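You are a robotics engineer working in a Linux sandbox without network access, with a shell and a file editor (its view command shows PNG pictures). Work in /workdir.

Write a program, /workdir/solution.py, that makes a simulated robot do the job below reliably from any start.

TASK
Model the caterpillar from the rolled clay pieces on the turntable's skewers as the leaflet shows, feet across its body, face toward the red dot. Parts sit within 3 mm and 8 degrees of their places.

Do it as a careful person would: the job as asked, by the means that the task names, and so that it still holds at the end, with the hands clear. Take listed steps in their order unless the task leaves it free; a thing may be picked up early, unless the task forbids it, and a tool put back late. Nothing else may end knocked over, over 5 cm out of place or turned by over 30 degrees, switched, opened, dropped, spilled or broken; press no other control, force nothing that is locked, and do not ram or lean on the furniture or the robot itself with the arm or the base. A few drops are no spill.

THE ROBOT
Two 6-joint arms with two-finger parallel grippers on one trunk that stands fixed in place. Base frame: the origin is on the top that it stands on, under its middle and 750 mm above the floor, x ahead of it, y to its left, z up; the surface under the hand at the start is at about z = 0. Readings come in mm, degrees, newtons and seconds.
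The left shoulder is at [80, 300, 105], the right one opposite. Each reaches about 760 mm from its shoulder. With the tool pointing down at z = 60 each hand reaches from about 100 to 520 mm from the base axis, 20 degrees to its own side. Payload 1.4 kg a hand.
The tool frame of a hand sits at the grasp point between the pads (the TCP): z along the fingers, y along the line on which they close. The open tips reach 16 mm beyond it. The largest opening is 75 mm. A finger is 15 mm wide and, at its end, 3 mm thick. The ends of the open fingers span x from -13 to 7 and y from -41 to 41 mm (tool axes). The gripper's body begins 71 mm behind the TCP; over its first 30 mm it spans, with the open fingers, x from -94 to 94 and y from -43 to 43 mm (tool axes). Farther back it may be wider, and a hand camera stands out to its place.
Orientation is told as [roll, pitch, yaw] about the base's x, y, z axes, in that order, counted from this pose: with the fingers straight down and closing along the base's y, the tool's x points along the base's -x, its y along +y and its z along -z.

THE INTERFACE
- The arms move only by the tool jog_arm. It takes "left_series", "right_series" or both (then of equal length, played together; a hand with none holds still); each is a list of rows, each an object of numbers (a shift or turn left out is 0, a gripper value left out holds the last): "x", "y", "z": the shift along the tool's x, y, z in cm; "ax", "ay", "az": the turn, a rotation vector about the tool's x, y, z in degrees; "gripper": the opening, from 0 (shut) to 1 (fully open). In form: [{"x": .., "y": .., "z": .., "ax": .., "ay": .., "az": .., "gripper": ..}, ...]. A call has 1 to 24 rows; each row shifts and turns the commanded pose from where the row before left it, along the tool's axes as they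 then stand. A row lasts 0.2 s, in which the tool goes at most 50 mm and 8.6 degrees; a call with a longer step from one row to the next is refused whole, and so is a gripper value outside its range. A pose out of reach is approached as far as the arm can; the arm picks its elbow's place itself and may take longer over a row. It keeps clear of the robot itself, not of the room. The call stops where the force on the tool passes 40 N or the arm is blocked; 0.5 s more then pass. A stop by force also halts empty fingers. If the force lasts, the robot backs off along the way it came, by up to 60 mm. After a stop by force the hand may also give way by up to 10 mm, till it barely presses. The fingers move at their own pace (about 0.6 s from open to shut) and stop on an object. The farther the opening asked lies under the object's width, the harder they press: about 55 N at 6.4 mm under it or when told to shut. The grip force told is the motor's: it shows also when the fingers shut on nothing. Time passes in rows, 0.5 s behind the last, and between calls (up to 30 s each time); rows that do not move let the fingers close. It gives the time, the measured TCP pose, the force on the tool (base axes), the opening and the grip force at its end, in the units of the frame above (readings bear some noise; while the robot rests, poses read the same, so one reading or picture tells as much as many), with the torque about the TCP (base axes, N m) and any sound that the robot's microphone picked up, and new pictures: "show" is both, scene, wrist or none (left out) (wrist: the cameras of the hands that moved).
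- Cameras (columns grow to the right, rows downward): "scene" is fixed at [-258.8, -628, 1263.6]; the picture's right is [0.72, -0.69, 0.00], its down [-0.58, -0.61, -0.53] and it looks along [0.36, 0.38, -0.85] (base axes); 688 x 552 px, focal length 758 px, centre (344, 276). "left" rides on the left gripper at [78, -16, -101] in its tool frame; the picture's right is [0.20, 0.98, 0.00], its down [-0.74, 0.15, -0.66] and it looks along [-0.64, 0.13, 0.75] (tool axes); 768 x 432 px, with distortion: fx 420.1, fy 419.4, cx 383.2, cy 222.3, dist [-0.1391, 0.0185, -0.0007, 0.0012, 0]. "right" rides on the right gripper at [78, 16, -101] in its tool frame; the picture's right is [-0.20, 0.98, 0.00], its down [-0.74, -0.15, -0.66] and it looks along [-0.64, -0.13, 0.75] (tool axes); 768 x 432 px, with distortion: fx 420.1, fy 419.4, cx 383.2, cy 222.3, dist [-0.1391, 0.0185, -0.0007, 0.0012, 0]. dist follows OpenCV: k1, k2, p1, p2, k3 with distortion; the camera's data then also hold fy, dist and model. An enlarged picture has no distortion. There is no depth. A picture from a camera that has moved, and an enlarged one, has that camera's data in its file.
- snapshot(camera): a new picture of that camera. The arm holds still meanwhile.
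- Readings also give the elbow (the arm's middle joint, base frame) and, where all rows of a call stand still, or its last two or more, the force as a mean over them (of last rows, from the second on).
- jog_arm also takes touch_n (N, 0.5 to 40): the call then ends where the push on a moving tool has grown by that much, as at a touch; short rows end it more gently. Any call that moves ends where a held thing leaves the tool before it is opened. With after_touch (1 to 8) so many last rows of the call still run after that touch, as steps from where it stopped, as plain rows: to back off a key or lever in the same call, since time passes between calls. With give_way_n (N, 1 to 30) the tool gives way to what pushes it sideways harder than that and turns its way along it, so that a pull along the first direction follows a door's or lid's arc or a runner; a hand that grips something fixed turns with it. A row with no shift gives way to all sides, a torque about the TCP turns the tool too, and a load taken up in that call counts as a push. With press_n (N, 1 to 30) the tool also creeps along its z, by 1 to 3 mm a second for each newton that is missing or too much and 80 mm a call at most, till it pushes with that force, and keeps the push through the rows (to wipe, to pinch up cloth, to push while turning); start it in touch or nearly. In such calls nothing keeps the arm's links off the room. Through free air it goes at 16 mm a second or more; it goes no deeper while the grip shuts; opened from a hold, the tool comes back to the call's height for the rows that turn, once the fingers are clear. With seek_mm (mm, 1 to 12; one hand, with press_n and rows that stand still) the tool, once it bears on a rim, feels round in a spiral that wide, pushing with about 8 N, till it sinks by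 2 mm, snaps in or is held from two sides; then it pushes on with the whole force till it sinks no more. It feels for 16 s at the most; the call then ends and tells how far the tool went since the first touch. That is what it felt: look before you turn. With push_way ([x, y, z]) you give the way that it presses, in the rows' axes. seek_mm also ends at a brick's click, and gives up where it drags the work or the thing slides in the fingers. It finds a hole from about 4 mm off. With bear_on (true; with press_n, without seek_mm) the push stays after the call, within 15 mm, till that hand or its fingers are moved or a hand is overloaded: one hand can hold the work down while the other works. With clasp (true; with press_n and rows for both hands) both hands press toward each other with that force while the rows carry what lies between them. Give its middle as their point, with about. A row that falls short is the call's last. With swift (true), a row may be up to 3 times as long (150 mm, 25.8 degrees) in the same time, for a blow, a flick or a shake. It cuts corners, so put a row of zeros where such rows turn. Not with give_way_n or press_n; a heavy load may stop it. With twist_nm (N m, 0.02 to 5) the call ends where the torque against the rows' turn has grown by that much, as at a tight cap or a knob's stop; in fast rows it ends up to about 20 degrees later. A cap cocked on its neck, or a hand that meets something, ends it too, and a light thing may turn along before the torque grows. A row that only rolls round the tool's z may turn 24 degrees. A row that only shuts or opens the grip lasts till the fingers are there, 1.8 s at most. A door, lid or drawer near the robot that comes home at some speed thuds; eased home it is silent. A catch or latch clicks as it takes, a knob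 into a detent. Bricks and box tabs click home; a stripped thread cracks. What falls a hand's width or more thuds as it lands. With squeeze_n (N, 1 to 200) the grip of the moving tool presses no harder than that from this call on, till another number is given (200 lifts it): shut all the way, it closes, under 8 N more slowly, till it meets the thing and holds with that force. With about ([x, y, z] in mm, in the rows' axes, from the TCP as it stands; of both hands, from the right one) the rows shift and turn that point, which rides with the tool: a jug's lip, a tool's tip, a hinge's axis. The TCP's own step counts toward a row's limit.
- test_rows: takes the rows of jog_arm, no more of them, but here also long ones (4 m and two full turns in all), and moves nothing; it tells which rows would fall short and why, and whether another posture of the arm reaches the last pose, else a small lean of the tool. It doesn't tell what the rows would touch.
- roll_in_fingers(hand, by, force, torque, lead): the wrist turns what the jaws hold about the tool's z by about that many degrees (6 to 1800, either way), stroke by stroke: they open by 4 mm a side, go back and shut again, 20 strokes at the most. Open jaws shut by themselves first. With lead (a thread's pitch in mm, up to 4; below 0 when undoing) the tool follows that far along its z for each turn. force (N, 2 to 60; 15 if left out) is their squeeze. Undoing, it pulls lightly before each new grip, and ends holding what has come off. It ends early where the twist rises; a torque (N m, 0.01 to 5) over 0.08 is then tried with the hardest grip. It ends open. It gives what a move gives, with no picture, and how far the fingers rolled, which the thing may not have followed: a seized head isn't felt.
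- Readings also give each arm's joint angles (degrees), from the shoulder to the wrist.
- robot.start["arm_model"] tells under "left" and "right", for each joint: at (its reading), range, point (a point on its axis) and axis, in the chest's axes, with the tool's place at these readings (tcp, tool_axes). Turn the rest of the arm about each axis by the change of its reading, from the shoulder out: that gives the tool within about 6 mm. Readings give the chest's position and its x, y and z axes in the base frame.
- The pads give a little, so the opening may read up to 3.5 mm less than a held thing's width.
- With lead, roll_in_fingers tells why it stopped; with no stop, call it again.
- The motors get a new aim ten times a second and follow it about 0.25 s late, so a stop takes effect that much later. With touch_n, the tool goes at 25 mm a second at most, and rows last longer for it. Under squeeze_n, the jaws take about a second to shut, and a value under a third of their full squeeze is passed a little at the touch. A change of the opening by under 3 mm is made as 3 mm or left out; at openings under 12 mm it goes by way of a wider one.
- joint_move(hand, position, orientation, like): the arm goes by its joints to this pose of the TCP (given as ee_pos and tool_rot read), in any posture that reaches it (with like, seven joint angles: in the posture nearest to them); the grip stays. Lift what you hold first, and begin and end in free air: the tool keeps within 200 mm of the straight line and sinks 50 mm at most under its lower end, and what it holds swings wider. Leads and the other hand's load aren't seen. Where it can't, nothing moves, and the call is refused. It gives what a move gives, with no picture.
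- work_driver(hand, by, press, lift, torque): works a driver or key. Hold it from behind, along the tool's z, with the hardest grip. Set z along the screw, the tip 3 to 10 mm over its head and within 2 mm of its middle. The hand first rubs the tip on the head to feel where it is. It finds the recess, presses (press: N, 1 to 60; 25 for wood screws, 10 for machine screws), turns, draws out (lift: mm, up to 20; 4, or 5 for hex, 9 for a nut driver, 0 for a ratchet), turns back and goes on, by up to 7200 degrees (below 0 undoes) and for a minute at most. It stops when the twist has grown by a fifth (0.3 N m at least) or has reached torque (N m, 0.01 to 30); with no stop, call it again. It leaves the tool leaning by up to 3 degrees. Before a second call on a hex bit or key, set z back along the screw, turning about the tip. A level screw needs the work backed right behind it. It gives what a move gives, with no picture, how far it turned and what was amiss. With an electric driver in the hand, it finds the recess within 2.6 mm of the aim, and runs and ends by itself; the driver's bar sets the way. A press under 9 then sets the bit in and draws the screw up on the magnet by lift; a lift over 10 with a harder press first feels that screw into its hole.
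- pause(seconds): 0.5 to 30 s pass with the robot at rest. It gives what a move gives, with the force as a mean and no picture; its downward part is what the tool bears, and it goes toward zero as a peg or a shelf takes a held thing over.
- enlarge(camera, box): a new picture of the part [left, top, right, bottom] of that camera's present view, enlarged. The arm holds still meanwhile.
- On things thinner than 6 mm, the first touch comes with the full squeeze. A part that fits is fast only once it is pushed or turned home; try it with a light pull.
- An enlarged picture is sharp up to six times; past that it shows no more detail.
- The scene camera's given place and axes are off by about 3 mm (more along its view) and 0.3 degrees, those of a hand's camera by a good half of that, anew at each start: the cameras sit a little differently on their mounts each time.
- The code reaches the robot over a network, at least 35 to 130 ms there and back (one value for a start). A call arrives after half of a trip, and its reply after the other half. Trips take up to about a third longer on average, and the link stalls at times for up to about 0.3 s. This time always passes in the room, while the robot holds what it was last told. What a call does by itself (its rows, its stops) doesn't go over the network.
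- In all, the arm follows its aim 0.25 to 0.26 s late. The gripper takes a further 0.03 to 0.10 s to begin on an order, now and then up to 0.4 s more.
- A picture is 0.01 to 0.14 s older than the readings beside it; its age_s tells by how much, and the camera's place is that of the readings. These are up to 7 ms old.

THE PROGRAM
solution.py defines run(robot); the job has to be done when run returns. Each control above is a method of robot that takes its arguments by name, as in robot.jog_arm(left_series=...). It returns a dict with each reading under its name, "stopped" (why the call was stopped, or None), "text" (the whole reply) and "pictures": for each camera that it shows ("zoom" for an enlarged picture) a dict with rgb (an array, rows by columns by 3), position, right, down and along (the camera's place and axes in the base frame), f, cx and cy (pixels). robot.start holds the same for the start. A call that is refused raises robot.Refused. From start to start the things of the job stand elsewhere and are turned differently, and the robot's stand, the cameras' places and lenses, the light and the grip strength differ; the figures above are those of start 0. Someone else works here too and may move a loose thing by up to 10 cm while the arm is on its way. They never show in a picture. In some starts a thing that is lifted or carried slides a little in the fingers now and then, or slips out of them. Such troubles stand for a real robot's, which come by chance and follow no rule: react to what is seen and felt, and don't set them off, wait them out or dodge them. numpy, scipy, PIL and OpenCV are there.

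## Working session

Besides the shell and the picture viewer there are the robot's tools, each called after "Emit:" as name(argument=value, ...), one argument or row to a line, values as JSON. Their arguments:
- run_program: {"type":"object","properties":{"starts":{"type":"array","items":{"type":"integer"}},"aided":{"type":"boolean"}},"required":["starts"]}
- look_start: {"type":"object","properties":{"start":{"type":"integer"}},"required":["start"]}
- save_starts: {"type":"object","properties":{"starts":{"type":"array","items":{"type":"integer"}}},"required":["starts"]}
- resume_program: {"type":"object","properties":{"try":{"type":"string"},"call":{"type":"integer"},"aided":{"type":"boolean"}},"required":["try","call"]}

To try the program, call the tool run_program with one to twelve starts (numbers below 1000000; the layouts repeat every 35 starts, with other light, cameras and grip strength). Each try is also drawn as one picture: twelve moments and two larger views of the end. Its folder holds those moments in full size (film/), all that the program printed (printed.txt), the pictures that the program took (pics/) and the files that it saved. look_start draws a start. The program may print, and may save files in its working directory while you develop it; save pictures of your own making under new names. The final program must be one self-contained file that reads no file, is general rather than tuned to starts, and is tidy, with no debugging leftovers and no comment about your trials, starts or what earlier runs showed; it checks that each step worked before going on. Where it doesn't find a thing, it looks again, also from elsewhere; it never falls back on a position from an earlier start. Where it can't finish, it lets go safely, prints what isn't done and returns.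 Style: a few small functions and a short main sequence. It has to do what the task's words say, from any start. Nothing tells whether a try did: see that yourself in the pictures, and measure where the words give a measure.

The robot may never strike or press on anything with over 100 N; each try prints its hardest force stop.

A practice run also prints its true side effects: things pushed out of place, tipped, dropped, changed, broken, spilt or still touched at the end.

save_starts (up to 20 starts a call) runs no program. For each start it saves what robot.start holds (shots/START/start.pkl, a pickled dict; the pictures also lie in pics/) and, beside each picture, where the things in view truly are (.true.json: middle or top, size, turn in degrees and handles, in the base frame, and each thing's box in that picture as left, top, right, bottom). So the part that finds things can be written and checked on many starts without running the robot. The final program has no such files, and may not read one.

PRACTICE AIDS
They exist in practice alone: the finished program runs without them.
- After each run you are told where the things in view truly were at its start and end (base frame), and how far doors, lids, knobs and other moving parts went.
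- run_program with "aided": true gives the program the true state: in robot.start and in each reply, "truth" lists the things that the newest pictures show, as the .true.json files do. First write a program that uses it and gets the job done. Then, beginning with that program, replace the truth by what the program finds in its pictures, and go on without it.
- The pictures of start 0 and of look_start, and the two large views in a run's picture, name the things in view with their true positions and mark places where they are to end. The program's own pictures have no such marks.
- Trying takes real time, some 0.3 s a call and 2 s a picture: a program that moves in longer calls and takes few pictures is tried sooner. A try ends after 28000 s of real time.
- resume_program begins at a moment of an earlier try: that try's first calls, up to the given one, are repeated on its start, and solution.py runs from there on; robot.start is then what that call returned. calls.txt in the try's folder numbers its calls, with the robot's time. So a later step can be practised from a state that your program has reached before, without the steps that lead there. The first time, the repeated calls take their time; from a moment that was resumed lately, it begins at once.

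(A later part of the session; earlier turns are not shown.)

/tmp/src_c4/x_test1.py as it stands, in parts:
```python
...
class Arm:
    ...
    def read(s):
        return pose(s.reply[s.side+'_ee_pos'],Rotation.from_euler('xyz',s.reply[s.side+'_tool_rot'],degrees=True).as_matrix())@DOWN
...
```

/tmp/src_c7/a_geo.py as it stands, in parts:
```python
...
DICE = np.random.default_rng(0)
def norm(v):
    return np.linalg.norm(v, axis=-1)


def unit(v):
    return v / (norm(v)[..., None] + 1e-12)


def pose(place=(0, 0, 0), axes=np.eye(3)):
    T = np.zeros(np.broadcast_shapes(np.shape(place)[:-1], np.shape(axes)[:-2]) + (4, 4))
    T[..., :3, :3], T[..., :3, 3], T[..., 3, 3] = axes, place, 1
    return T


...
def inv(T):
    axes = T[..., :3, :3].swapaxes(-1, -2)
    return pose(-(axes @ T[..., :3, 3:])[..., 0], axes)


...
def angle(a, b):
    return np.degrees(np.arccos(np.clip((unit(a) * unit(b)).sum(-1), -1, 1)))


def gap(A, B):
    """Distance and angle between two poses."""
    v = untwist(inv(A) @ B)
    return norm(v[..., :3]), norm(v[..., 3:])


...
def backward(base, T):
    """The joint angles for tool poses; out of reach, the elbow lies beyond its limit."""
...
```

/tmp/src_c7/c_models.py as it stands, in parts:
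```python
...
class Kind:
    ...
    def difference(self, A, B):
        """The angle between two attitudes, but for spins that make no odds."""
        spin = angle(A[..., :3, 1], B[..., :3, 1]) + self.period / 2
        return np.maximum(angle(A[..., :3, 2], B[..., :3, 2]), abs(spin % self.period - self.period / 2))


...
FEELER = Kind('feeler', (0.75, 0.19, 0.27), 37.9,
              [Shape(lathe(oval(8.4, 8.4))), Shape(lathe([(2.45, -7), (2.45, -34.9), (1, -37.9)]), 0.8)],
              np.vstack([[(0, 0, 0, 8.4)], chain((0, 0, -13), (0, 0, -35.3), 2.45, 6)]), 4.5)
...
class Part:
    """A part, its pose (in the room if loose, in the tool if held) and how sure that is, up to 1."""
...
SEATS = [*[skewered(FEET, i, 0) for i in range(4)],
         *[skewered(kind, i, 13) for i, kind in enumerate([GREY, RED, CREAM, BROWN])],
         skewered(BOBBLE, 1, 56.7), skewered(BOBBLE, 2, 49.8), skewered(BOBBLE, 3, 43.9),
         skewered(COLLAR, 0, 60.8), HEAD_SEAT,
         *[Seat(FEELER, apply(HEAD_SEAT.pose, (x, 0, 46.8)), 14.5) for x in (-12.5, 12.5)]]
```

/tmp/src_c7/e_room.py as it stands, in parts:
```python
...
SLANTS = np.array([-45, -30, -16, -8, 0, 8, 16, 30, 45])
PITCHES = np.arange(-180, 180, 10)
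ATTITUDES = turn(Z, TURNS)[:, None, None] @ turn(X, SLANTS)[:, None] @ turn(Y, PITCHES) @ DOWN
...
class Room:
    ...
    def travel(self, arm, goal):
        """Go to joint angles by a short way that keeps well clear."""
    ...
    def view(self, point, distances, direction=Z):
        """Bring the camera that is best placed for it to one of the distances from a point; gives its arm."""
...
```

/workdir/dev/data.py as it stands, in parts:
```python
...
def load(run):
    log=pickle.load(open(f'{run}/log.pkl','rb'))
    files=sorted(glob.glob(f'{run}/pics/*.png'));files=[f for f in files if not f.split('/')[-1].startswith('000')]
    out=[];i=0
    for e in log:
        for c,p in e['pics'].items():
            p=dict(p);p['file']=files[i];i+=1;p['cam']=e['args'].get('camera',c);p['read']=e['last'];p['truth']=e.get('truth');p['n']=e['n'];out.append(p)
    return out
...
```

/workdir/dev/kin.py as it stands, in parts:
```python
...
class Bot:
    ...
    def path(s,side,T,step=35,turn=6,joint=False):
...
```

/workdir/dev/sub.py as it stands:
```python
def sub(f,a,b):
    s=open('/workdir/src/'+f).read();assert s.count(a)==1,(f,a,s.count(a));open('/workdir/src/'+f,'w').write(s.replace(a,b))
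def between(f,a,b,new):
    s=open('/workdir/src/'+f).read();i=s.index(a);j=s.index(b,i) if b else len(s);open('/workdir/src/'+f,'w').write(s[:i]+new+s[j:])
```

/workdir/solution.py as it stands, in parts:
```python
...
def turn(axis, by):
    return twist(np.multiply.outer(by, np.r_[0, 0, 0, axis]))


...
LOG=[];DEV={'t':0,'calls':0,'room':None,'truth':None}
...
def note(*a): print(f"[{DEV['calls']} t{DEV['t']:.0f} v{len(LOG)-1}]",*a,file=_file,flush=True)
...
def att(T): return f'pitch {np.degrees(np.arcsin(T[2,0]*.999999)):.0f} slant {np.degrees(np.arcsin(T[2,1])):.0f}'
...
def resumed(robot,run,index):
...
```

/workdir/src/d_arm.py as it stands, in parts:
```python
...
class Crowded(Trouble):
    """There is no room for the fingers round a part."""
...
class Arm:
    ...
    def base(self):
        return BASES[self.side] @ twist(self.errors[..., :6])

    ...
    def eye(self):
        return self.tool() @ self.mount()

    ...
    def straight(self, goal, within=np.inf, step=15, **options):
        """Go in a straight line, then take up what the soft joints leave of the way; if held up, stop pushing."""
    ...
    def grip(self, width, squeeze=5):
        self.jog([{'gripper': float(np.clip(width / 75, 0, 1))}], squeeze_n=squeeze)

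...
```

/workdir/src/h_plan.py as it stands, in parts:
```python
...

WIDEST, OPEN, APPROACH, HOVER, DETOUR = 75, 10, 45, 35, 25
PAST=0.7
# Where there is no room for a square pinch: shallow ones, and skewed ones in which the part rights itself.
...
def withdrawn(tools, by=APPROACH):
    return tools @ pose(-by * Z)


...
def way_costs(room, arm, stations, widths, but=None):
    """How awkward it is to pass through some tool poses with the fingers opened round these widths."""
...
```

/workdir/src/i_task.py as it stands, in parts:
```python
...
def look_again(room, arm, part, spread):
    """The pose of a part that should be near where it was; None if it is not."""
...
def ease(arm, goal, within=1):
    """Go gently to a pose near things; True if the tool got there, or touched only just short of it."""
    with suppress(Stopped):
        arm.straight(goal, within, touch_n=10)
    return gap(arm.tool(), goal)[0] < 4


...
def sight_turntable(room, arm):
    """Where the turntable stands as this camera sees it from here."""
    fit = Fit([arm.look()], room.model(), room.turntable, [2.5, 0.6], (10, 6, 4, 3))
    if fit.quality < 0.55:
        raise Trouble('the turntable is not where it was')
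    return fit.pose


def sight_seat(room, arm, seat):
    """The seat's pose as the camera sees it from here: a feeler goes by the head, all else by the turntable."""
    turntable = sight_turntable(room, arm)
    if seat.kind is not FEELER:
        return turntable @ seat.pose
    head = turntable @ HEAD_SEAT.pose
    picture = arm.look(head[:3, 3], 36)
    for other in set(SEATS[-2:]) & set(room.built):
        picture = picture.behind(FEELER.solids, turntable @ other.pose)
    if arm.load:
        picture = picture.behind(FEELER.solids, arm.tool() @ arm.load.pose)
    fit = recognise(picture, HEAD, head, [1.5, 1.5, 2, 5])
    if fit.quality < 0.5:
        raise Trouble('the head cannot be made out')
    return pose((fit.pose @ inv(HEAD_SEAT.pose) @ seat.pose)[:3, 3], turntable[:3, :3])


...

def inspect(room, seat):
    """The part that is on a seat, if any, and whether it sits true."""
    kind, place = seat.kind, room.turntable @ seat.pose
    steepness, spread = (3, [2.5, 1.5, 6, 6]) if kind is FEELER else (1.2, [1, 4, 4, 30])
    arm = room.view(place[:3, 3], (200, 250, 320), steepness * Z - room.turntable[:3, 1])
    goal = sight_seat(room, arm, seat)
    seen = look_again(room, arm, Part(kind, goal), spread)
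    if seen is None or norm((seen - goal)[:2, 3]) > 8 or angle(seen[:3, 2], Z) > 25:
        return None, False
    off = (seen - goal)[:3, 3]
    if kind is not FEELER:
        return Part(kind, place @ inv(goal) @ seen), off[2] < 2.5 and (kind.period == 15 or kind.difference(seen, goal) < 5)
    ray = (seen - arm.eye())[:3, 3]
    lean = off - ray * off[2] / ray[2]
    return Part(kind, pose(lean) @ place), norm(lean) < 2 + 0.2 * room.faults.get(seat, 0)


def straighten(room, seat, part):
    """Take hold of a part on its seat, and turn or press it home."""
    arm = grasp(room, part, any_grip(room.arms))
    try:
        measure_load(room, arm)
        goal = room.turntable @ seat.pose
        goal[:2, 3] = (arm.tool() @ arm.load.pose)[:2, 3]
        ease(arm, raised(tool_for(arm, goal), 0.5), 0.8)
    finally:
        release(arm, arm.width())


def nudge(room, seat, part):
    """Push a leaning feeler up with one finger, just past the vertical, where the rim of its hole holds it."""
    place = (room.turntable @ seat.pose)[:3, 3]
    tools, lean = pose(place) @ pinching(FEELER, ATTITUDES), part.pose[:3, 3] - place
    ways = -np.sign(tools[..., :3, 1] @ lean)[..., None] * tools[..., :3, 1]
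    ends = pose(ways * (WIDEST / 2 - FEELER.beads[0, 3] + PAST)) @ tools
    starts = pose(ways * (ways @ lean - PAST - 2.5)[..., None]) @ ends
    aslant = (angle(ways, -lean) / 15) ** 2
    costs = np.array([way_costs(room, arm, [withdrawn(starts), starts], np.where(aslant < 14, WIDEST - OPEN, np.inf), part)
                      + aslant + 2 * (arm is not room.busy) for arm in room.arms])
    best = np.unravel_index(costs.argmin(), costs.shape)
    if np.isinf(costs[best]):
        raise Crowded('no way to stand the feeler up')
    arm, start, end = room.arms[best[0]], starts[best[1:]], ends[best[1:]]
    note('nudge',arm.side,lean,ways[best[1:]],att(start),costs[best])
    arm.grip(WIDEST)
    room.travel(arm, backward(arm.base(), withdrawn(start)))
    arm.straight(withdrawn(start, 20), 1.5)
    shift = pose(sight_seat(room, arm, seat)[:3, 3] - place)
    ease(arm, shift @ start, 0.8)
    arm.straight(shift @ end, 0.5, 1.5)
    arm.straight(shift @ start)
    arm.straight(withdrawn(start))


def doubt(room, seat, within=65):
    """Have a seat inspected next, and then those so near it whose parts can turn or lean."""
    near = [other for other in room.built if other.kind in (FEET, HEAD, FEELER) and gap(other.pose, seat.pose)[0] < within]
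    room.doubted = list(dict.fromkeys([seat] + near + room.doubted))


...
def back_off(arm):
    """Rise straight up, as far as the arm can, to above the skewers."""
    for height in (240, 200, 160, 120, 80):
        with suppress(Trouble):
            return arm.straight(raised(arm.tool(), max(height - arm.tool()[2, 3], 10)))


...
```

```bash
cd /workdir; python3 - <<'E'
import sys; sys.path.insert(0,'dev')
from sub import *
between('i_task.py','def inspect','def straighten','''def sight_seated(room, arm, seat):
    """The pose of a seat's part, or None. Of a feeler only the knob counts, which can only sway sideways."""
    goal, spread = sight_seat(room, arm, seat), [2.5, 1.5, 6, 6] if seat.kind is FEELER else [1, 4, 4, 30]
    seen = look_again(room, arm, Part(seat.kind, goal), spread)
    if seen is None or norm((seen - goal)[:2, 3]) > 8 or angle(seen[:3, 2], Z) > 25:
        return None
    if seat.kind is FEELER:
        ray = (seen - arm.eye())[:3, 3]
        seen = pose(seen[:3, 3] - ray * (seen - goal)[2, 3] / ray[2], goal[:3, :3])
    return room.turntable @ seat.pose @ inv(goal) @ seen


def inspect(room, seat):
    """The part that is on a seat, if any, and whether it sits true."""
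    kind, place = seat.kind, room.turntable @ seat.pose
    arm = room.view(place[:3, 3], (200, 250, 320), (3 if kind is FEELER else 1.2) * Z - room.turntable[:3, 1])
    seen = sight_seated(room, arm, seat)
    if seen is None:
        return None, False
    if kind is FEELER:
        return Part(kind, seen), gap(seen, place)[0] < 2.3 + 0.1 * room.faults.get(seat, 0)
    return Part(kind, seen), (seen - place)[2, 3] < 2.5 and (kind.period == 15 or kind.difference(seen, place) < 5)


''')
between('i_task.py','def nudge','def doubt','''def best_nudge(room, place, part):
    """The arm, tool pose and direction for pushing a feeler's knob to its place with the corners of the fingertips."""
    tools, lean = ATTITUDES[:, SLANTS == 0][:, 0, (PITCHES >= 0) & (PITCHES <= 70)], part.pose[:3, 3] - place
    ways = unit((tools[..., :3, 0] + tools[..., :3, 2]) * [1, 1, 0])
    tools = pose(place + ways * (ways @ lean - NOTCH_DEPTH - 2.5)[..., None]) @ tools @ pose([-7, 0, -16])
    costs = np.array([way_costs(room, arm, [withdrawn(tools), tools], NOTCH - OPEN, part) + 2 * (arm is not room.busy)
                      for arm in room.arms]) + (angle(ways, -lean) / 12) ** 2
    best = np.unravel_index(costs.argmin(), costs.shape)
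    if np.isinf(costs[best]):
        raise Crowded('no way to stand the feeler up')
    note('nudge',room.arms[best[0]].side,lean,ways[best[1:]],att(tools[best[1:]]),costs[best])
    return room.arms[best[0]], tools[best[1:]], ways[best[1:]]


def nudge(room, seat, part):
    """Push a leaning feeler just past the vertical, where its hole holds it. Its knob lies in the notch between the
    fingertips, unheld, so that the loose head and the other feeler are not shaken."""
    place = (room.turntable @ seat.pose)[:3, 3]
    arm, start, way = best_nudge(room, place, part)
    arm.grip(NOTCH)
    room.travel(arm, backward(arm.base(), withdrawn(start)))
    arm.straight(withdrawn(start, 15), 2)
    start = pose(sight_seat(room, arm, seat)[:3, 3] - place) @ start
    ease(arm, start)
    tool = pose(way * max(1 - way @ (part.pose[:3, 3] - place), 2.5)) @ start
    for _ in range(4):
        arm.straight(tool, 0.6, 1.5)
        seen = sight_seated(room, arm, seat)
        left = 0 if seen is None else PAST - way @ (seen[:3, 3] - place)
        note('   left',left,None if seen is None else seen[:2,3]-place[:2]);DEV['seq']+=[f'{DEV["dev"](way,part,place)}',tilts(),None if seen is None else seen[:2,3]-place[:2]]
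        if left < 0.6:
            break
        tool = pose(way * min(left, (arm.tool() - tool)[:3, 3] @ way + 3)) @ pose(way * (way @ (arm.tool() - tool)[:3, 3])) @ tool
    arm.straight(pose(-3 * way) @ start)
    arm.straight(withdrawn(start))


''')
sub('h_plan.py','WIDEST, OPEN, APPROACH, HOVER, DETOUR = 75, 10, 45, 35, 25\nPAST=0.7','OPEN, APPROACH, HOVER, DETOUR = 10, 45, 35, 25\nNOTCH, NOTCH_DEPTH, PAST = 12.5, 5.6, 0.9')
E
cat > /tmp/z_test26.py <<'E'

def tilts():
    F=sorted([t for t in DEV['truth'] if 'feeler' in t['name'] and 165<t['centre'][2]<250],key=lambda t:-t['centre'][1])
    return '/'.join(str(t['tilt']) for t in F)
def run(robot):
    global PAST
    name='020_start7' if robot.start['t']<1500 else '020_start37'
    room=resumed(robot,name,-1)
    DEV['dev']=lambda way,part,place:f'd{angle(way,place-part.pose[:3,3]):.0f}'
    for arm in room.arms:
        L=pickle.load(open(f'/workdir/runs/{name}/log.pkl','rb'))
        y=np.median([(inv(e['tool'])@e['fits'][0][3])[1,3] for e in L if e['tag']=='measure_load' and e['side']==arm.side and e['fits']])
        arm.errors=arm.errors.copy();arm.errors[16:19]-=y*arm.given_mount[1,:3]
    for i in range(8):
        try:
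            seat=SEATS[13+i%2];place=room.turntable@seat.pose;DEV['seq']=[]
            PAST=3.5;a=DICE.uniform(0,6.28)
            nudge(room,seat,Part(FEELER,pose([2*np.cos(a),2*np.sin(a),0])@place))
            PAST=0.9
            for n in range(4):
                room.faults[seat]=n
                part,true=inspect(room,seat);note('RESULT',i%2,true,*(DEV['seq'] if n else ()),'->',tilts(),(part.pose-place)[:2,3]);DEV['seq']=[]
                if true: break
                nudge(room,seat,part)
        except Trouble as e: note('RESULT',e);back_off(room.busy)
    pickle.dump(LOG,open('log.pkl','wb'))
E
./mk.sh; cat /tmp/z_test26.py >> solution.py; python3 - <<'E'
exec(open('/workdir/src/a_geo.py').read());exec(open('/workdir/src/b_vision.py').read());exec(open('/workdir/src/c_models.py').read());exec(open('/workdir/src/d_arm.py').read());exec(open('/workdir/src/e_room.py').read())
print(ATTITUDES[0,4,PITCHES==40].round(2))
E
```

```text
1671 solution.py
[[[-0.77  0.   -0.64  0.  ]
  [ 0.    1.    0.    0.  ]
  [ 0.64  0.   -0.77  0.  ]
  [ 0.    0.    0.    1.  ]]]
```

```bash
cd /workdir; python3 - <<'E'
import sys; sys.path.insert(0,'dev')
from sub import *
between('i_task.py','    tool = pose(way * max(1','    arm.straight(pose(-3 * way)','''    upright = 2.5 - way @ (part.pose[:3, 3] - place)
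    push = upright - 1
    for _ in range(4):
        arm.straight(pose(way * min(push, upright + PAST + 2)) @ start, 0.6, 1.5)
        seen = sight_seated(room, arm, seat)
        left = 0 if seen is None else PAST - way @ (seen[:3, 3] - place)
        DEV['seq']+=[f'{DEV["dev"](way,part,place)}',f'{way @ (arm.tool() - start)[:3, 3]-upright:.1f}:{PAST-left:.1f}',tilts(),None if seen is None else seen[:2,3]-place[:2]]
        if left < 0.6:
            break
        push = way @ (arm.tool() - start)[:3, 3] + left
''')
E
./mk.sh; cat /tmp/z_test26.py >> solution.py
```

```text
1672 solution.py
```

Emit:
resume_program(
  try="020_start7",
  call=924,
  aided=true,
)

```text
start 7: the program ran to its end; ended at 2304 s after 970 calls; force stops 0; side effects: none; picture: runs/028_start7/film.png
truly, at the start (base frame, mm): modelling turntable middle [376.0, -56.0, 74.0], turned -90.0 degrees; pair of clay feet middle [319.0, 293.0, 17.0], turned -43.0 degrees; grey clay ball middle [237.0, 245.0, 34.0], turned -65.0 degrees; pair of clay feet middle [421.0, 298.0, 17.0], turned 122.0 degrees; red clay ball middle [294.0, 161.0, 32.0], turned 175.0 degrees; yellow clay bobble middle [182.0, -217.0, 9.0], turned 141.0 degrees; pair of clay feet middle [199.0, 135.0, 17.0], turned -7.0 degrees; cream clay ball middle [553.0, 257.0, 19.0], turned 76.0 degrees; yellow clay bobble middle [377.0, -354.0, 19.0], turned 121.0 degrees; pair of clay feet middle [255.0, 335.0, 17.0], turned 31.0 degrees; brown clay ball middle [463.0, 172.0, 25.0], turned 176.0 degrees; yellow clay bobble middle [300.0, -476.0, 9.0], turned 90.0 degrees; blue clay collar middle [299.0, -398.0, 16.0], turned -1.0 degrees; green clay head middle [435.0, -310.0, 35.0], turned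 -73.0 degrees; red clay feeler middle [254.0, -270.0, 16.0], turned -142.0 degrees; red clay feeler middle [186.0, -169.0, 6.0], turned -9.0 degrees
truly, at the end (base frame, mm): modelling turntable middle [376.0, -56.0, 74.0], turned -90.0 degrees; pair of clay feet middle [378.0, -92.0, 53.0], turned -90.0 degrees; grey clay ball middle [372.0, 2.0, 83.0], turned -108.0 degrees; pair of clay feet middle [371.0, 2.0, 53.0], turned 94.0 degrees; red clay ball middle [382.0, -48.0, 81.0], turned 125.0 degrees; yellow clay bobble middle [378.0, -93.0, 105.0], turned 140.0 degrees; pair of clay feet middle [368.0, -131.0, 53.0], turned -90.0 degrees; cream clay ball middle [378.0, -93.0, 78.0], turned 21.0 degrees; yellow clay bobble middle [367.0, -131.0, 99.0], turned 158.0 degrees; pair of clay feet middle [382.0, -47.0, 53.0], turned 91.0 degrees; brown clay ball middle [367.0, -131.0, 74.0], turned -147.0 degrees; yellow clay bobble middle [382.0, -48.0, 112.0], turned 151.0 degrees; blue clay collar middle [371.0, 2.0, 112.0], turned 4.0 degrees; green clay head middle [372.0, 2.0, 143.0], turned -91.0 degrees; red clay feeler middle [374.0, 14.0, 174.0], turned -111.0 degrees; red clay feeler middle [374.0, -9.0, 174.0], turned -107.0 degrees
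```

```bash
cd /workdir; grep -E "RESULT|Error" runs/028_start7/dev.txt | sed 's/^\[[^]]*\] RESULT//' | cut -c1-240
```

```text
 0 False -> 4/0 [2.4 1.7]
 0 False d54 -1.8:1.5 7/0 [ 4.7 -1.5] -> 7/0 [ 3.8 -0.8]
 0 False d153 -0.6:3.6 7/0 [ 4.  -0.7] -> 7/0 [ 3.9 -0.6]
 0 False d156 -1.7:3.6 7/0 [ 4.  -0.8] -> 7/0 [ 3.9 -0.4]
 1 False -> 8/7 [3.8 0.3]
 1 False d79 -0.9:2.9 8/7 [1.1 3.3] -> 8/7 [1.5 3.2]
 1 False d99 -0.9:2.1 8/10 [3.1 3.3] -> 8/10 [3.2 3.3]
 1 False d119 -1.5:2.2 8/10 [3.2 3.4] -> 8/10 [3.4 3.1]
 0 False -> 9/7 [ 3.5 -2.6]
 0 False d128 -0.5:2.9 9/7 [ 3.6 -2.5] -> 9/7 [ 2.9 -1.7]
 0 False d135 -1.1:2.9 9/7 [ 3.6 -2.5] -> 9/7 [ 3.6 -2.3]
 0 False d133 -1.6:3.0 9/7 [ 3.8 -2.5] -> 9/7 [ 3.6 -2.3]
 1 False -> 9/7 [0.1 2.8]
 1 False d76 -2.4:2.3 9/10 [3.2 3.1] -> 9/10 [3.3 3.1]
 1 False d118 -1.1:2.8 9/8 [1.7 3.4] -> 9/8 [2.4 3.4]
 1 False d110 -0.9:2.2 9/10 [3.2 3.4] -> 9/10 [3.3 3.3]
 0 False -> 8/10 [ 3.6 -1.9]
 0 False d137 -0.6:3.2 8/10 [ 3.8 -1.7] -> 8/10 [ 3.7 -1.5]
 0 False d143 -0.6:3.7 8/10 [ 3.9 -0.4] -> 8/10 [ 3.9 -0.2]
 0 False d162 -1.2:3.7 8/10 [ 4.  -0.4] -> 8/10 [ 3.9 -0.2]
 1 False -> 8/7 [0.9 3.3]
 1 False d90 -1.5:1.8 8/9 [2.7 3.2] -> 8/9 [2.8 3.2]
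 1 False d116 -0.8:1.8 8/9 [2.8 3.4] -> 8/9 [3.  3.2]
 1 False d118 -1.2:2.2 8/9 [3.2 3.2] -> 8/10 [3.5 3.1]
 0 False -> 8/7 [ 3.6 -0.4]
 0 False d159 -0.7:4.0 7/7 [4.  0.6] -> 7/7 [4.  0.7]
 0 False d154 -0.8:4.0 8/7 [ 3.7 -1.7] -> 8/7 [ 3.5 -1.5]
 0 False d142 -1.3:3.4 8/7 [ 3.9 -1.3] -> 8/7 [ 3.8 -1. ]
 1 False -> 8/7 [1.1 3.2]
 1 False d93 -1.2:1.3 8/8 [2.2 3.2] -> 8/8 [2.  3.4]
 1 False d106 -0.8:1.2 8/8 [2.1 3.3] -> 8/10 [3.2 3.5]
 1 False d118 -1.2:2.3 8/10 [3.3 3.3] -> 8/10 [3.  3.5]
```

```bash
cd /workdir; python3 - <<'E'
import sys; sys.path.insert(0,'dev')
from sub import *
between('i_task.py','    tools, lean = ATTITUDES[:, SLANTS','    costs = np.array([way_costs(room, arm, [withdrawn(tools), tools], NOTCH','''    pitches = np.radians(PITCHES).clip(min=0)
    knobs = np.c_[7 + NOTCH_DEPTH * np.cos(pitches), 0 * pitches, np.where(pitches > 0, 16 + NOTCH_DEPTH * np.sin(pitches), 13)]
    tools, lean = (ATTITUDES @ pose(-knobs))[:, abs(SLANTS) <= 16][:, :, abs(PITCHES - 25) <= 55], part.pose[:3, 3] - place
    ways = unit(np.cross(tools[..., :3, 1], -Z))
    tools = pose(place + ways * (ways @ lean - 2.5)[..., None]) @ tools
''')
E
./mk.sh; cat > dev/off.py <<'E'
import os;os.makedirs('/tmp/off',exist_ok=True);os.chdir('/tmp/off')
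exec(open('/workdir/solution.py').read())
def offline(run,index=-1):
    import glob
    class R:
        start=pickle.load(open(glob.glob(f'/workdir/runs/{run}')[0]+'/start.pkl','rb'));Refused=Exception
    return resumed(R,run,index)
E
cat > /tmp/n1.py <<'E'
exec(open('/workdir/dev/off.py').read())
room=offline('020_start7');T0,B0,L0=room.turntable,room.board,room.leaflet
for d,yaw in [((0,0,0),0),((0,-200,0),0),((0,114,0),0),((-70,-50,0),0),((0,-100,0),253)]:
  room.turntable,room.board,room.leaflet=pose(d)@T0@turn(Z,yaw),pose(d)@B0,pose(d)@L0
  for seat in SEATS[13:]:
    place=(room.turntable@seat.pose)[:3,3];out=[]
    for a in range(0,360,30):
        lean=3.7*np.array([np.cos(np.radians(a)),np.sin(np.radians(a)),0])
        try: arm,tool,way=best_nudge(room,place,Part(FEELER,pose(place+lean)));out.append(f'{a}:{arm.side[0]}{angle(way,-lean):.0f}/{np.degrees(np.arcsin(tool[2,0])):.0f}')
        except Trouble: out.append(f'{a}:x')
    print(d,*out)
E
time python3 /tmp/n1.py
```

```text
1674 solution.py
(0, 0, 0) 0:r0/-30 30:r0/-30 60:r0/-29 90:r0/-29 120:r0/-29 150:r0/29 180:r15/19 210:l15/70 240:l30/10 270:l60/10 300:l30/-30 330:r15/-29
(0, 0, 0) 0:r0/-29 30:r15/-30 60:r30/-30 90:r45/-30 120:r30/10 150:r15/70 180:r15/70 210:l0/38 240:l15/-29 270:r15/19 300:r0/29 330:r0/-29
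(0, -200, 0) 0:r0/-30 30:r0/-30 60:r0/-29 90:r0/-29 120:r0/-0 150:r0/40 180:l0/38 210:l30/38 240:l60/38 270:r60/-30 300:r30/-30 330:r15/-30
(0, -200, 0) 0:r0/-30 30:r15/-30 60:r30/-30 90:r45/-30 120:r30/30 150:r0/30 180:l0/47 210:r30/56 240:r0/56 270:r0/19 300:r0/-19 330:r0/-30
(0, 114, 0) 0:l0/-29 30:l0/-29 60:l15/-29 90:l0/29 120:l15/56 150:r15/47 180:r0/38 210:l0/20 240:l30/20 270:l60/20 300:l30/-30 330:l15/-30
(0, 114, 0) 0:l0/-30 30:r15/-29 60:l30/-30 90:l60/-30 120:r45/38 150:r15/38 180:r0/38 210:l0/19 240:l15/-29 270:l0/-29 300:r0/38 330:l0/-30
(-70, -50, 0) 0:r0/-30 30:r0/-30 60:r0/-30 90:r0/-29 120:r0/-29 150:r0/10 180:r0/38 210:l15/38 240:l45/38 270:l60/-30 300:l30/-30 330:r15/-30
(-70, -50, 0) 0:r0/-30 30:r15/-30 60:r30/-30 90:r45/-30 120:r30/10 150:r15/29 180:r0/47 210:l15/38 240:l0/-29 270:r0/56 300:r0/19 330:r0/-19
(0, -100, 0) 0:r0/-30 30:r0/-30 60:r0/-29 90:r15/-30 120:r15/-19 150:r45/-19 180:r75/69 210:r45/38 240:r15/69 270:r0/29 300:r0/-29 330:r0/-29
(0, -100, 0) 0:r45/-30 30:r15/-30 60:r0/-30 90:r0/-29 120:r0/10 150:r0/40 180:r30/40 210:r45/38 240:r15/69 270:r0/38 300:r15/10 330:r45/10
real	0m9.880s
user	0m9.604s
sys	0m0.242s
```

```bash
cd /workdir; python3 - <<'E'
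import sys; sys.path.insert(0,'dev')
from sub import *
sub('i_task.py',"+ (angle(ways, -lean) / 12) ** 2","+ (angle(ways, -lean) / 12) ** 2 - 5 * tools[..., 2, 0].clip(max=0)")
sub('i_task.py',"""    turntable = sight_turntable(room, arm)
""","""    try: turntable = sight_turntable(room, arm)
    except Trouble:
        if seat.kind is not FEELER: raise
        turntable=room.turntable
""")
sub('i_task.py',"""f'{DEV["dev"](way,part,place)}',""","""f'{DEV["dev"](way,part,place)} {arm.side[0]}{att(start)[6:9]}',""")
E
sed -i 's/for i in range(8)/for i in range(6)/' /tmp/z_test26.py; ./mk.sh; cat /tmp/z_test26.py >> solution.py
```

```text
1677 solution.py
```

Emit:
resume_program(
  try="020_start7",
  call=924,
  aided=true,
)

```text
start 7: the program ran to its end; ended at 2062 s after 749 calls; force stops 0; side effects: none; picture: runs/029_start7/film.png
truly, at the start (base frame, mm): modelling turntable middle [376.0, -56.0, 74.0], turned -90.0 degrees; pair of clay feet middle [319.0, 293.0, 17.0], turned -43.0 degrees; grey clay ball middle [237.0, 245.0, 34.0], turned -65.0 degrees; pair of clay feet middle [421.0, 298.0, 17.0], turned 122.0 degrees; red clay ball middle [294.0, 161.0, 32.0], turned 175.0 degrees; yellow clay bobble middle [182.0, -217.0, 9.0], turned 141.0 degrees; pair of clay feet middle [199.0, 135.0, 17.0], turned -7.0 degrees; cream clay ball middle [553.0, 257.0, 19.0], turned 76.0 degrees; yellow clay bobble middle [377.0, -354.0, 19.0], turned 121.0 degrees; pair of clay feet middle [255.0, 335.0, 17.0], turned 31.0 degrees; brown clay ball middle [463.0, 172.0, 25.0], turned 176.0 degrees; yellow clay bobble middle [300.0, -476.0, 9.0], turned 90.0 degrees; blue clay collar middle [299.0, -398.0, 16.0], turned -1.0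 degrees; green clay head middle [435.0, -310.0, 35.0], turned -73.0 degrees; red clay feeler middle [254.0, -270.0, 16.0], turned -142.0 degrees; red clay feeler middle [186.0, -169.0, 6.0], turned -9.0 degrees
truly, at the end (base frame, mm): modelling turntable middle [376.0, -56.0, 74.0], turned -90.0 degrees; pair of clay feet middle [378.0, -92.0, 53.0], turned -90.0 degrees; grey clay ball middle [372.0, 2.0, 83.0], turned -108.0 degrees; pair of clay feet middle [371.0, 2.0, 53.0], turned 94.0 degrees; red clay ball middle [382.0, -48.0, 81.0], turned 125.0 degrees; yellow clay bobble middle [378.0, -93.0, 105.0], turned 140.0 degrees; pair of clay feet middle [368.0, -131.0, 53.0], turned -90.0 degrees; cream clay ball middle [378.0, -93.0, 78.0], turned 21.0 degrees; yellow clay bobble middle [367.0, -131.0, 99.0], turned 158.0 degrees; pair of clay feet middle [382.0, -47.0, 53.0], turned 91.0 degrees; brown clay ball middle [367.0, -131.0, 74.0], turned -147.0 degrees; yellow clay bobble middle [382.0, -48.0, 112.0], turned 151.0 degrees; blue clay collar middle [371.0, 2.0, 112.0], turned 4.0 degrees; green clay head middle [372.0, 2.0, 143.0], turned -91.0 degrees; red clay feeler middle [372.0, 15.0, 174.0], turned -107.0 degrees; red clay feeler middle [371.0, -11.0, 174.0], turned -76.0 degrees
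```

```bash
cd /workdir; grep -E "RESULT|Error" runs/029_start7/dev.txt | sed 's/^\[[^]]*\] RESULT//' | cut -c1-240; grep -c "sight_turntable TROUBLE" runs/029_start7/dev.txt
```

```text
 0 False -> 11/0 [2.8 5.3]
 0 False d13 l29  -1.2:-1.7 4/0 [0.1 1.8] d13 l29  1.4:0.3 1/0 [-0.2 -0.3] -> 10/0 [-2.4  5.1]
 0 True d10 r-29 -1.1:-3.7 10/0 [-0.3  3.8] d10 r-29 3.0:2.3 4/0 [-0.3 -2.4] -> 4/0 [-0.2 -2.4]
 1 False -> 5/6 [1.7 3.2]
 1 False d32 r-30 -1.0:-1.4 5/6 [0.3 2.3] d32 r-30 0.9:1.2 7/6 [-2.7  2.2] -> 7/6 [-2.1  2.5]
 1 False d21 r10  -0.8:-1.9 7/5 [-1.3  1.7] d21 r10  2.1:2.6 7/5 [3.5 0.9] -> 7/5 [2.6 0.6]
 1 False d1 r-19 -0.8:-2.1 7/5 [2.  0.5] d1 r-19 2.3:-0.7 7/3 [0.7 0.2] d1 r-19 2.5:-0.6 7/3 [0.5 0.2] d1 r-19 3.1:0.0 7/2 [-0.  -0.1] -> 7/9 [3.1 2.7]
 0 False -> 7/6 [-0.9 -3.2]
 0 False d45 l10  -0.7:2.5 10/6 [ 4.5 -2.8] -> 10/6 [ 3.7 -2.8]
 0 False d7 l-30 -0.8:-1.8 6/9 [ 1.8 -0.5] d7 l-30 1.5:-0.8 4/9 [1.3 0.7] d7 l-30 3.8:1.2 2/9 [-0.3  1.8] -> 8/9 [3.9 1.8]
 0 True d5 l-29 -1.0:-3.5 8/9 [3.2 1.4] d5 l-29 3.2:2.6 3/9 [-2.3 -1.3] -> 3/9 [-1.8 -0.9]
 1 False -> 6/7 [-1.4  3.2]
 1 False d36 r10  -0.5:-2.0 7/7 [-0.6  3. ] d36 r10  2.6:2.5 7/9 [4.5 2.8] -> 7/9 [3.4 2.6]
 1 True d7 r-30 -1.1:-2.8 9/8 [2.8 0.8] d7 r-30 2.9:0.1 9/3 [ 0.6 -1.1] d7 r-30 2.7:0.2 10/3 [ 0.5 -1.2] d7 r-30 2.2:2.1 10/2 [-1.3 -1.9] -> 10/2 [-0.8 -1.6]
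 0 False -> 7/7 [ 1.5 -3.3]
 0 False d36 l-30 -0.7:1.1 6/7 [-2.4 -2. ] -> 7/8 [-1.8 -3.1]
 0 False d30 l10  -0.8:1.3 8/8 [ 3.2 -3. ] -> 8/8 [ 2.5 -2.8]
 0 True d19 l-30 -1.5:-1.8 6/10 [ 1.6 -0.9] d19 l-30 1.5:1.6 1/10 [-1.2  1.2] -> 0/10 [-0.5  0.8]
 1 False -> 0/10 [3.4 3.5]
 1 True d15 r-30 -0.3:-3.0 0/9 [2.6 1.6] d15 r-30 2.4:-0.5 0/4 [ 0.7 -0.2] d15 r-30 2.9:1.7 0/0 [-1.3 -1.3] -> 0/0 [-0.7 -0.7]
1
```

```bash
cd /workdir; grep -E "nudge [lr]|sight_seated feeler|straight 0.6" runs/029_start7/dev.txt | sed 's/deg F.*//; s/ m0 at.*tilt/ tilt/; s/^\[\([0-9]*\) t[0-9]* /[\1 /' | cut -c1-150 | sed -n '4,75p'
```

```text
[26 v4]       straight 0.6 6 err [ 0.4  0.3 -0.7] 0.3
[29 v7]    sight_seated feeler q1.00 tilt 1 moved [0.5 2.  0.7] 0.8 true [372.0, 16.0, 174.0] 2 -109.0
[35 v7]       straight 0.6 6 err [-0.7 -0.1 -1.8] 0.4
[38 v10]    sight_seated feeler q0.90 tilt 2 moved [3.8 5.2 0. ] 2.1 true [374.0, 17.0, 174.0] 11 -107.0
[44 v13]    sight_seated feeler q1.00 tilt 0 moved [2.7 5.4 0.2] 0.2 true [374.0, 17.0, 174.0] 11 -107.0
[44 v13] nudge left [2.8 5.3 0. ] [-0.3 -1.   0. ] pitch 29 slant -16 1.1191725764565252
[60 v15]       straight 0.6 4 err [ 0.3  0.1 -0.1] 0.1
[63 v18]    sight_seated feeler q1.00 tilt 0 moved [0.  1.8 0.5] 0.1 true [372.0, 15.0, 174.0] 4 -107.0
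[69 v18]       straight 0.6 6 err [ 0.3 -0.  -0.2] 0.2
[72 v21]    sight_seated feeler q1.00 tilt 0 moved [-0.3 -0.2  0.7] 0.2 true [372.0, 14.0, 174.0] 1 -107.0
[78 v24]    sight_seated feeler q0.98 tilt 1 moved [-2.4  5.1  0.1] 0.7 true [371.0, 17.0, 174.0] 10 -107.0
[78 v24] nudge right [-2.4  5.1 -0. ] [ 0.3 -1.   0. ] pitch -29 slant -16 5.045000891600392
[93 v26]       straight 0.6 6 err [0.6 0.2 0.9] 0.3
[96 v29]    sight_seated feeler q0.87 tilt 1 moved [-0.3  2.7  0.5] 0.6 true [372.0, 17.0, 174.0] 10 -106.0
[102 v29]       straight 0.6 6 err [-0.3 -0.2 -0.8] 0.3
[105 v32]    sight_seated feeler q0.80 tilt 0 moved [-0.3 -1.3 -0.6] 0.0 true [372.0, 13.0, 174.0] 4 -106.0
[111 v35]    sight_seated feeler q1.00 tilt 0 moved [-0.2 -2.5  0.2] 0.3 true [372.0, 13.0, 174.0] 4 -106.0
[111 v35] nudge left [-0.7 -1.9  0. ] [ 0.3  1.  -0. ] pitch -29 slant 16 4.5669088975550345
[123 v37]       straight 0.6 3 err [ 0.1 -0.2  0.1] 0.5
[126 v40]    sight_seated feeler q1.00 tilt 0 moved [-0.4  0.8  0.2] 0.1 true [372.0, -10.0, 174.0] 0 -94.0
[132 v40]       straight 0.6 6 err [ 0.7  1.  -1.2] 0.3
[135 v43]    sight_seated feeler q0.88 tilt 0 moved [-0.4  1.2  0.1] 0.0 true [372.0, -9.0, 174.0] 2 -93.0
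[140 v43]       straight 0.6 5 err [-0.1 -0.2 -0.2] 0.4
[143 v46]    sight_seated feeler q0.72 tilt 1 moved [ 1.4  1.9 -0.6] 0.3 true [373.0, -9.0, 174.0] 6 -91.0
[149 v49]    sight_seated feeler q1.00 tilt 0 moved [1.6 3.3 0.5] 0.2 true [373.0, -9.0, 174.0] 6 -91.0
[149 v49] nudge right [ 1.7  3.2 -0. ] [-0.9 -0.5  0. ] pitch -30 slant 8 13.766011485077755
[169 v51]       straight 0.6 5 err [-0.1  0.  -0.5] 0.4
[172 v54]    sight_seated feeler q1.00 tilt 4 moved [ 0.9  2.6 -0.4] 4.2 true [373.0, -9.0, 174.0] 6 -91.0
[178 v54]       straight 0.6 6 err [0.5 0.1 0.5] 0.3
[181 v57]    sight_seated feeler q1.00 tilt 6 moved [-2.   2.5 -0.5] 6.1 true [371.0, -9.0, 174.0] 6 -91.0
[187 v60]    sight_seated feeler q0.98 tilt 0 moved [-2.1  2.5 -0. ] 0.5 true [371.0, -9.0, 174.0] 6 -91.0
[187 v60] nudge right [-2.1  2.5 -0. ] [ 0.9 -0.5  0. ] pitch 10 slant -16 6.0519111836091515
[200 v62]       straight 0.6 6 err [-0.1 -0.6  2. ] 0.2
[203 v65]    sight_seated feeler q1.00 tilt 2 moved [-1.2  1.3  0.7] 1.9 true [371.0, -9.0, 174.0] 5 -90.0
[209 v65]       straight 0.6 6 err [-0.1 -0.3 -1. ] 0.2
[212 v68]    sight_seated feeler q0.96 tilt 4 moved [3.5 0.6 0.5] 4.1 true [373.0, -10.0, 174.0] 5 -93.0
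[218 v71]    sight_seated feeler q1.00 tilt 0 moved [2.5 0.6 0.1] 0.0 true [373.0, -10.0, 174.0] 5 -93.0
[218 v71] nudge right [2.6 0.6 0. ] [-1.  -0.3  0. ] pitch -19 slant 16 2.38275688508903
[234 v73]       straight 0.6 6 err [-0.1 -0.3 -0.6] 0.4
[237 v76]    sight_seated feeler q1.00 tilt 1 moved [ 2.2  0.5 -0.2] 0.7 true [373.0, -10.0, 174.0] 5 -93.0
[239 v76]       straight 0.6 2 err [-0.1 -0.  -0.6] 0.0
[242 v79]    sight_seated feeler q0.96 tilt 1 moved [ 0.8  0.2 -0.1] 1.1 true [373.0, -10.0, 174.0] 3 -94.0
[248 v79]       straight 0.6 6 err [ 0.4  0.2 -0.2] 0.3
[251 v82]    sight_seated feeler q0.96 tilt 1 moved [ 0.6  0.2 -0. ] 1.0 true [372.0, -10.0, 174.0] 3 -94.0
[252 v82]       straight 0.6 1 err [-0.2 -0.2 -0.5] 0.1
[255 v85]    sight_seated feeler q0.94 tilt 1 moved [ 0.3 -0.  -0.2] 1.2 true [372.0, -10.0, 174.0] 2 -94.0
[261 v88]    sight_seated feeler q1.00 tilt 3 moved [3.  2.7 0.2] 3.0 true [374.0, -9.0, 174.0] 9 -94.0
[261 v88] nudge right [3.1 2.7 0. ] [-0.9 -0.5  0. ] pitch -30 slant 8 5.557335195634687
[278 v90]       straight 0.6 5 err [-0.5 -0.2 -0. ] 0.3
[281 v93]    sight_seated feeler q1.00 tilt 0 moved [ 2.7  1.1 -0.1] 0.5 true [374.0, -10.0, 174.0] 8 -90.0
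[287 v93]       straight 0.6 6 err [ 0.6 -0.  -2.4] 0.3
[290 v96]    sight_seated feeler q0.98 tilt 2 moved [-0.4 -1.2 -0.2] 2.0 true [372.0, -11.0, 174.0] 1 -87.0
[292 v96] nudge left [0.2 2.  0. ] [-0.3 -1.   0. ] pitch 29 slant -16 2.548204454703184
[307 v98]       straight 0.6 4 err [-0.5  0.1  0.1] 0.3
[310 v101]    sight_seated feeler q1.00 tilt 0 moved [ 4.3 -1.7  0.5] 0.5 true [374.0, 14.0, 174.0] 8 -105.0
[312 v101]       straight 0.6 2 err [0.4 0.1 0.4] 0.3
[315 v104]    sight_seated feeler q1.00 tilt 0 moved [ 2.  -2.8  0.6] 0.3 true [373.0, 13.0, 174.0] 7 -103.0
[321 v104]       straight 0.6 6 err [ 1.   0.3 -0.8] 0.3
[324 v107]    sight_seated feeler q1.00 tilt 0 moved [ 0.1 -3.   0.7] 0.2 true [372.0, 13.0, 174.0] 7 -106.0
[327 v107]       straight 0.6 3 err [0.2 0.  0.1] 0.2
[330 v110]    sight_seated feeler q1.00 tilt 0 moved [-0.1 -3.1  0.6] 0.2 true [372.0, 13.0, 174.0] 7 -106.0
[336 v113]    sight_seated feeler q1.00 tilt 0 moved [-1.1 -3.2  0.6] 0.4 true [372.0, 13.0, 174.0] 7 -106.0
[336 v113] nudge left [-0.9 -3.2  0. ] [ 0.9  0.5 -0. ] pitch 10 slant 16 16.57355913046863
[348 v115]       straight 0.6 3 err [0.3 0.1 0.2] 0.2
[351 v118]    sight_seated feeler q0.98 tilt 6 moved [ 4.5 -2.5  0.5] 5.8 true [374.0, 13.0, 174.0] 10 -107.0
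[357 v121]    sight_seated feeler q1.00 tilt 0 moved [ 3.5 -2.7  0.5] 0.3 true [374.0, 13.0, 174.0] 10 -107.0
[357 v121] nudge left [ 3.7 -2.8  0. ] [-0.9  0.5  0. ] pitch -30 slant -8 5.641321709153358
[370 v123]       straight 0.6 3 err [-0.1  0.2 -0.1] 0.2
[373 v126]    sight_seated feeler q1.00 tilt 1 moved [ 1.5 -0.4  0.2] 0.6 true [374.0, 14.0, 174.0] 6 -107.0
[376 v126]       straight 0.6 3 err [ 0.2 -0.3 -0.1] 0.2
[379 v129]    sight_seated feeler q1.00 tilt 2 moved [1.  0.8 0.2] 1.4 true [373.0, 15.0, 174.0] 4 -107.0
[385 v129]       straight 0.6 6 err [-0.8  0.4  0. ] 0.2
```

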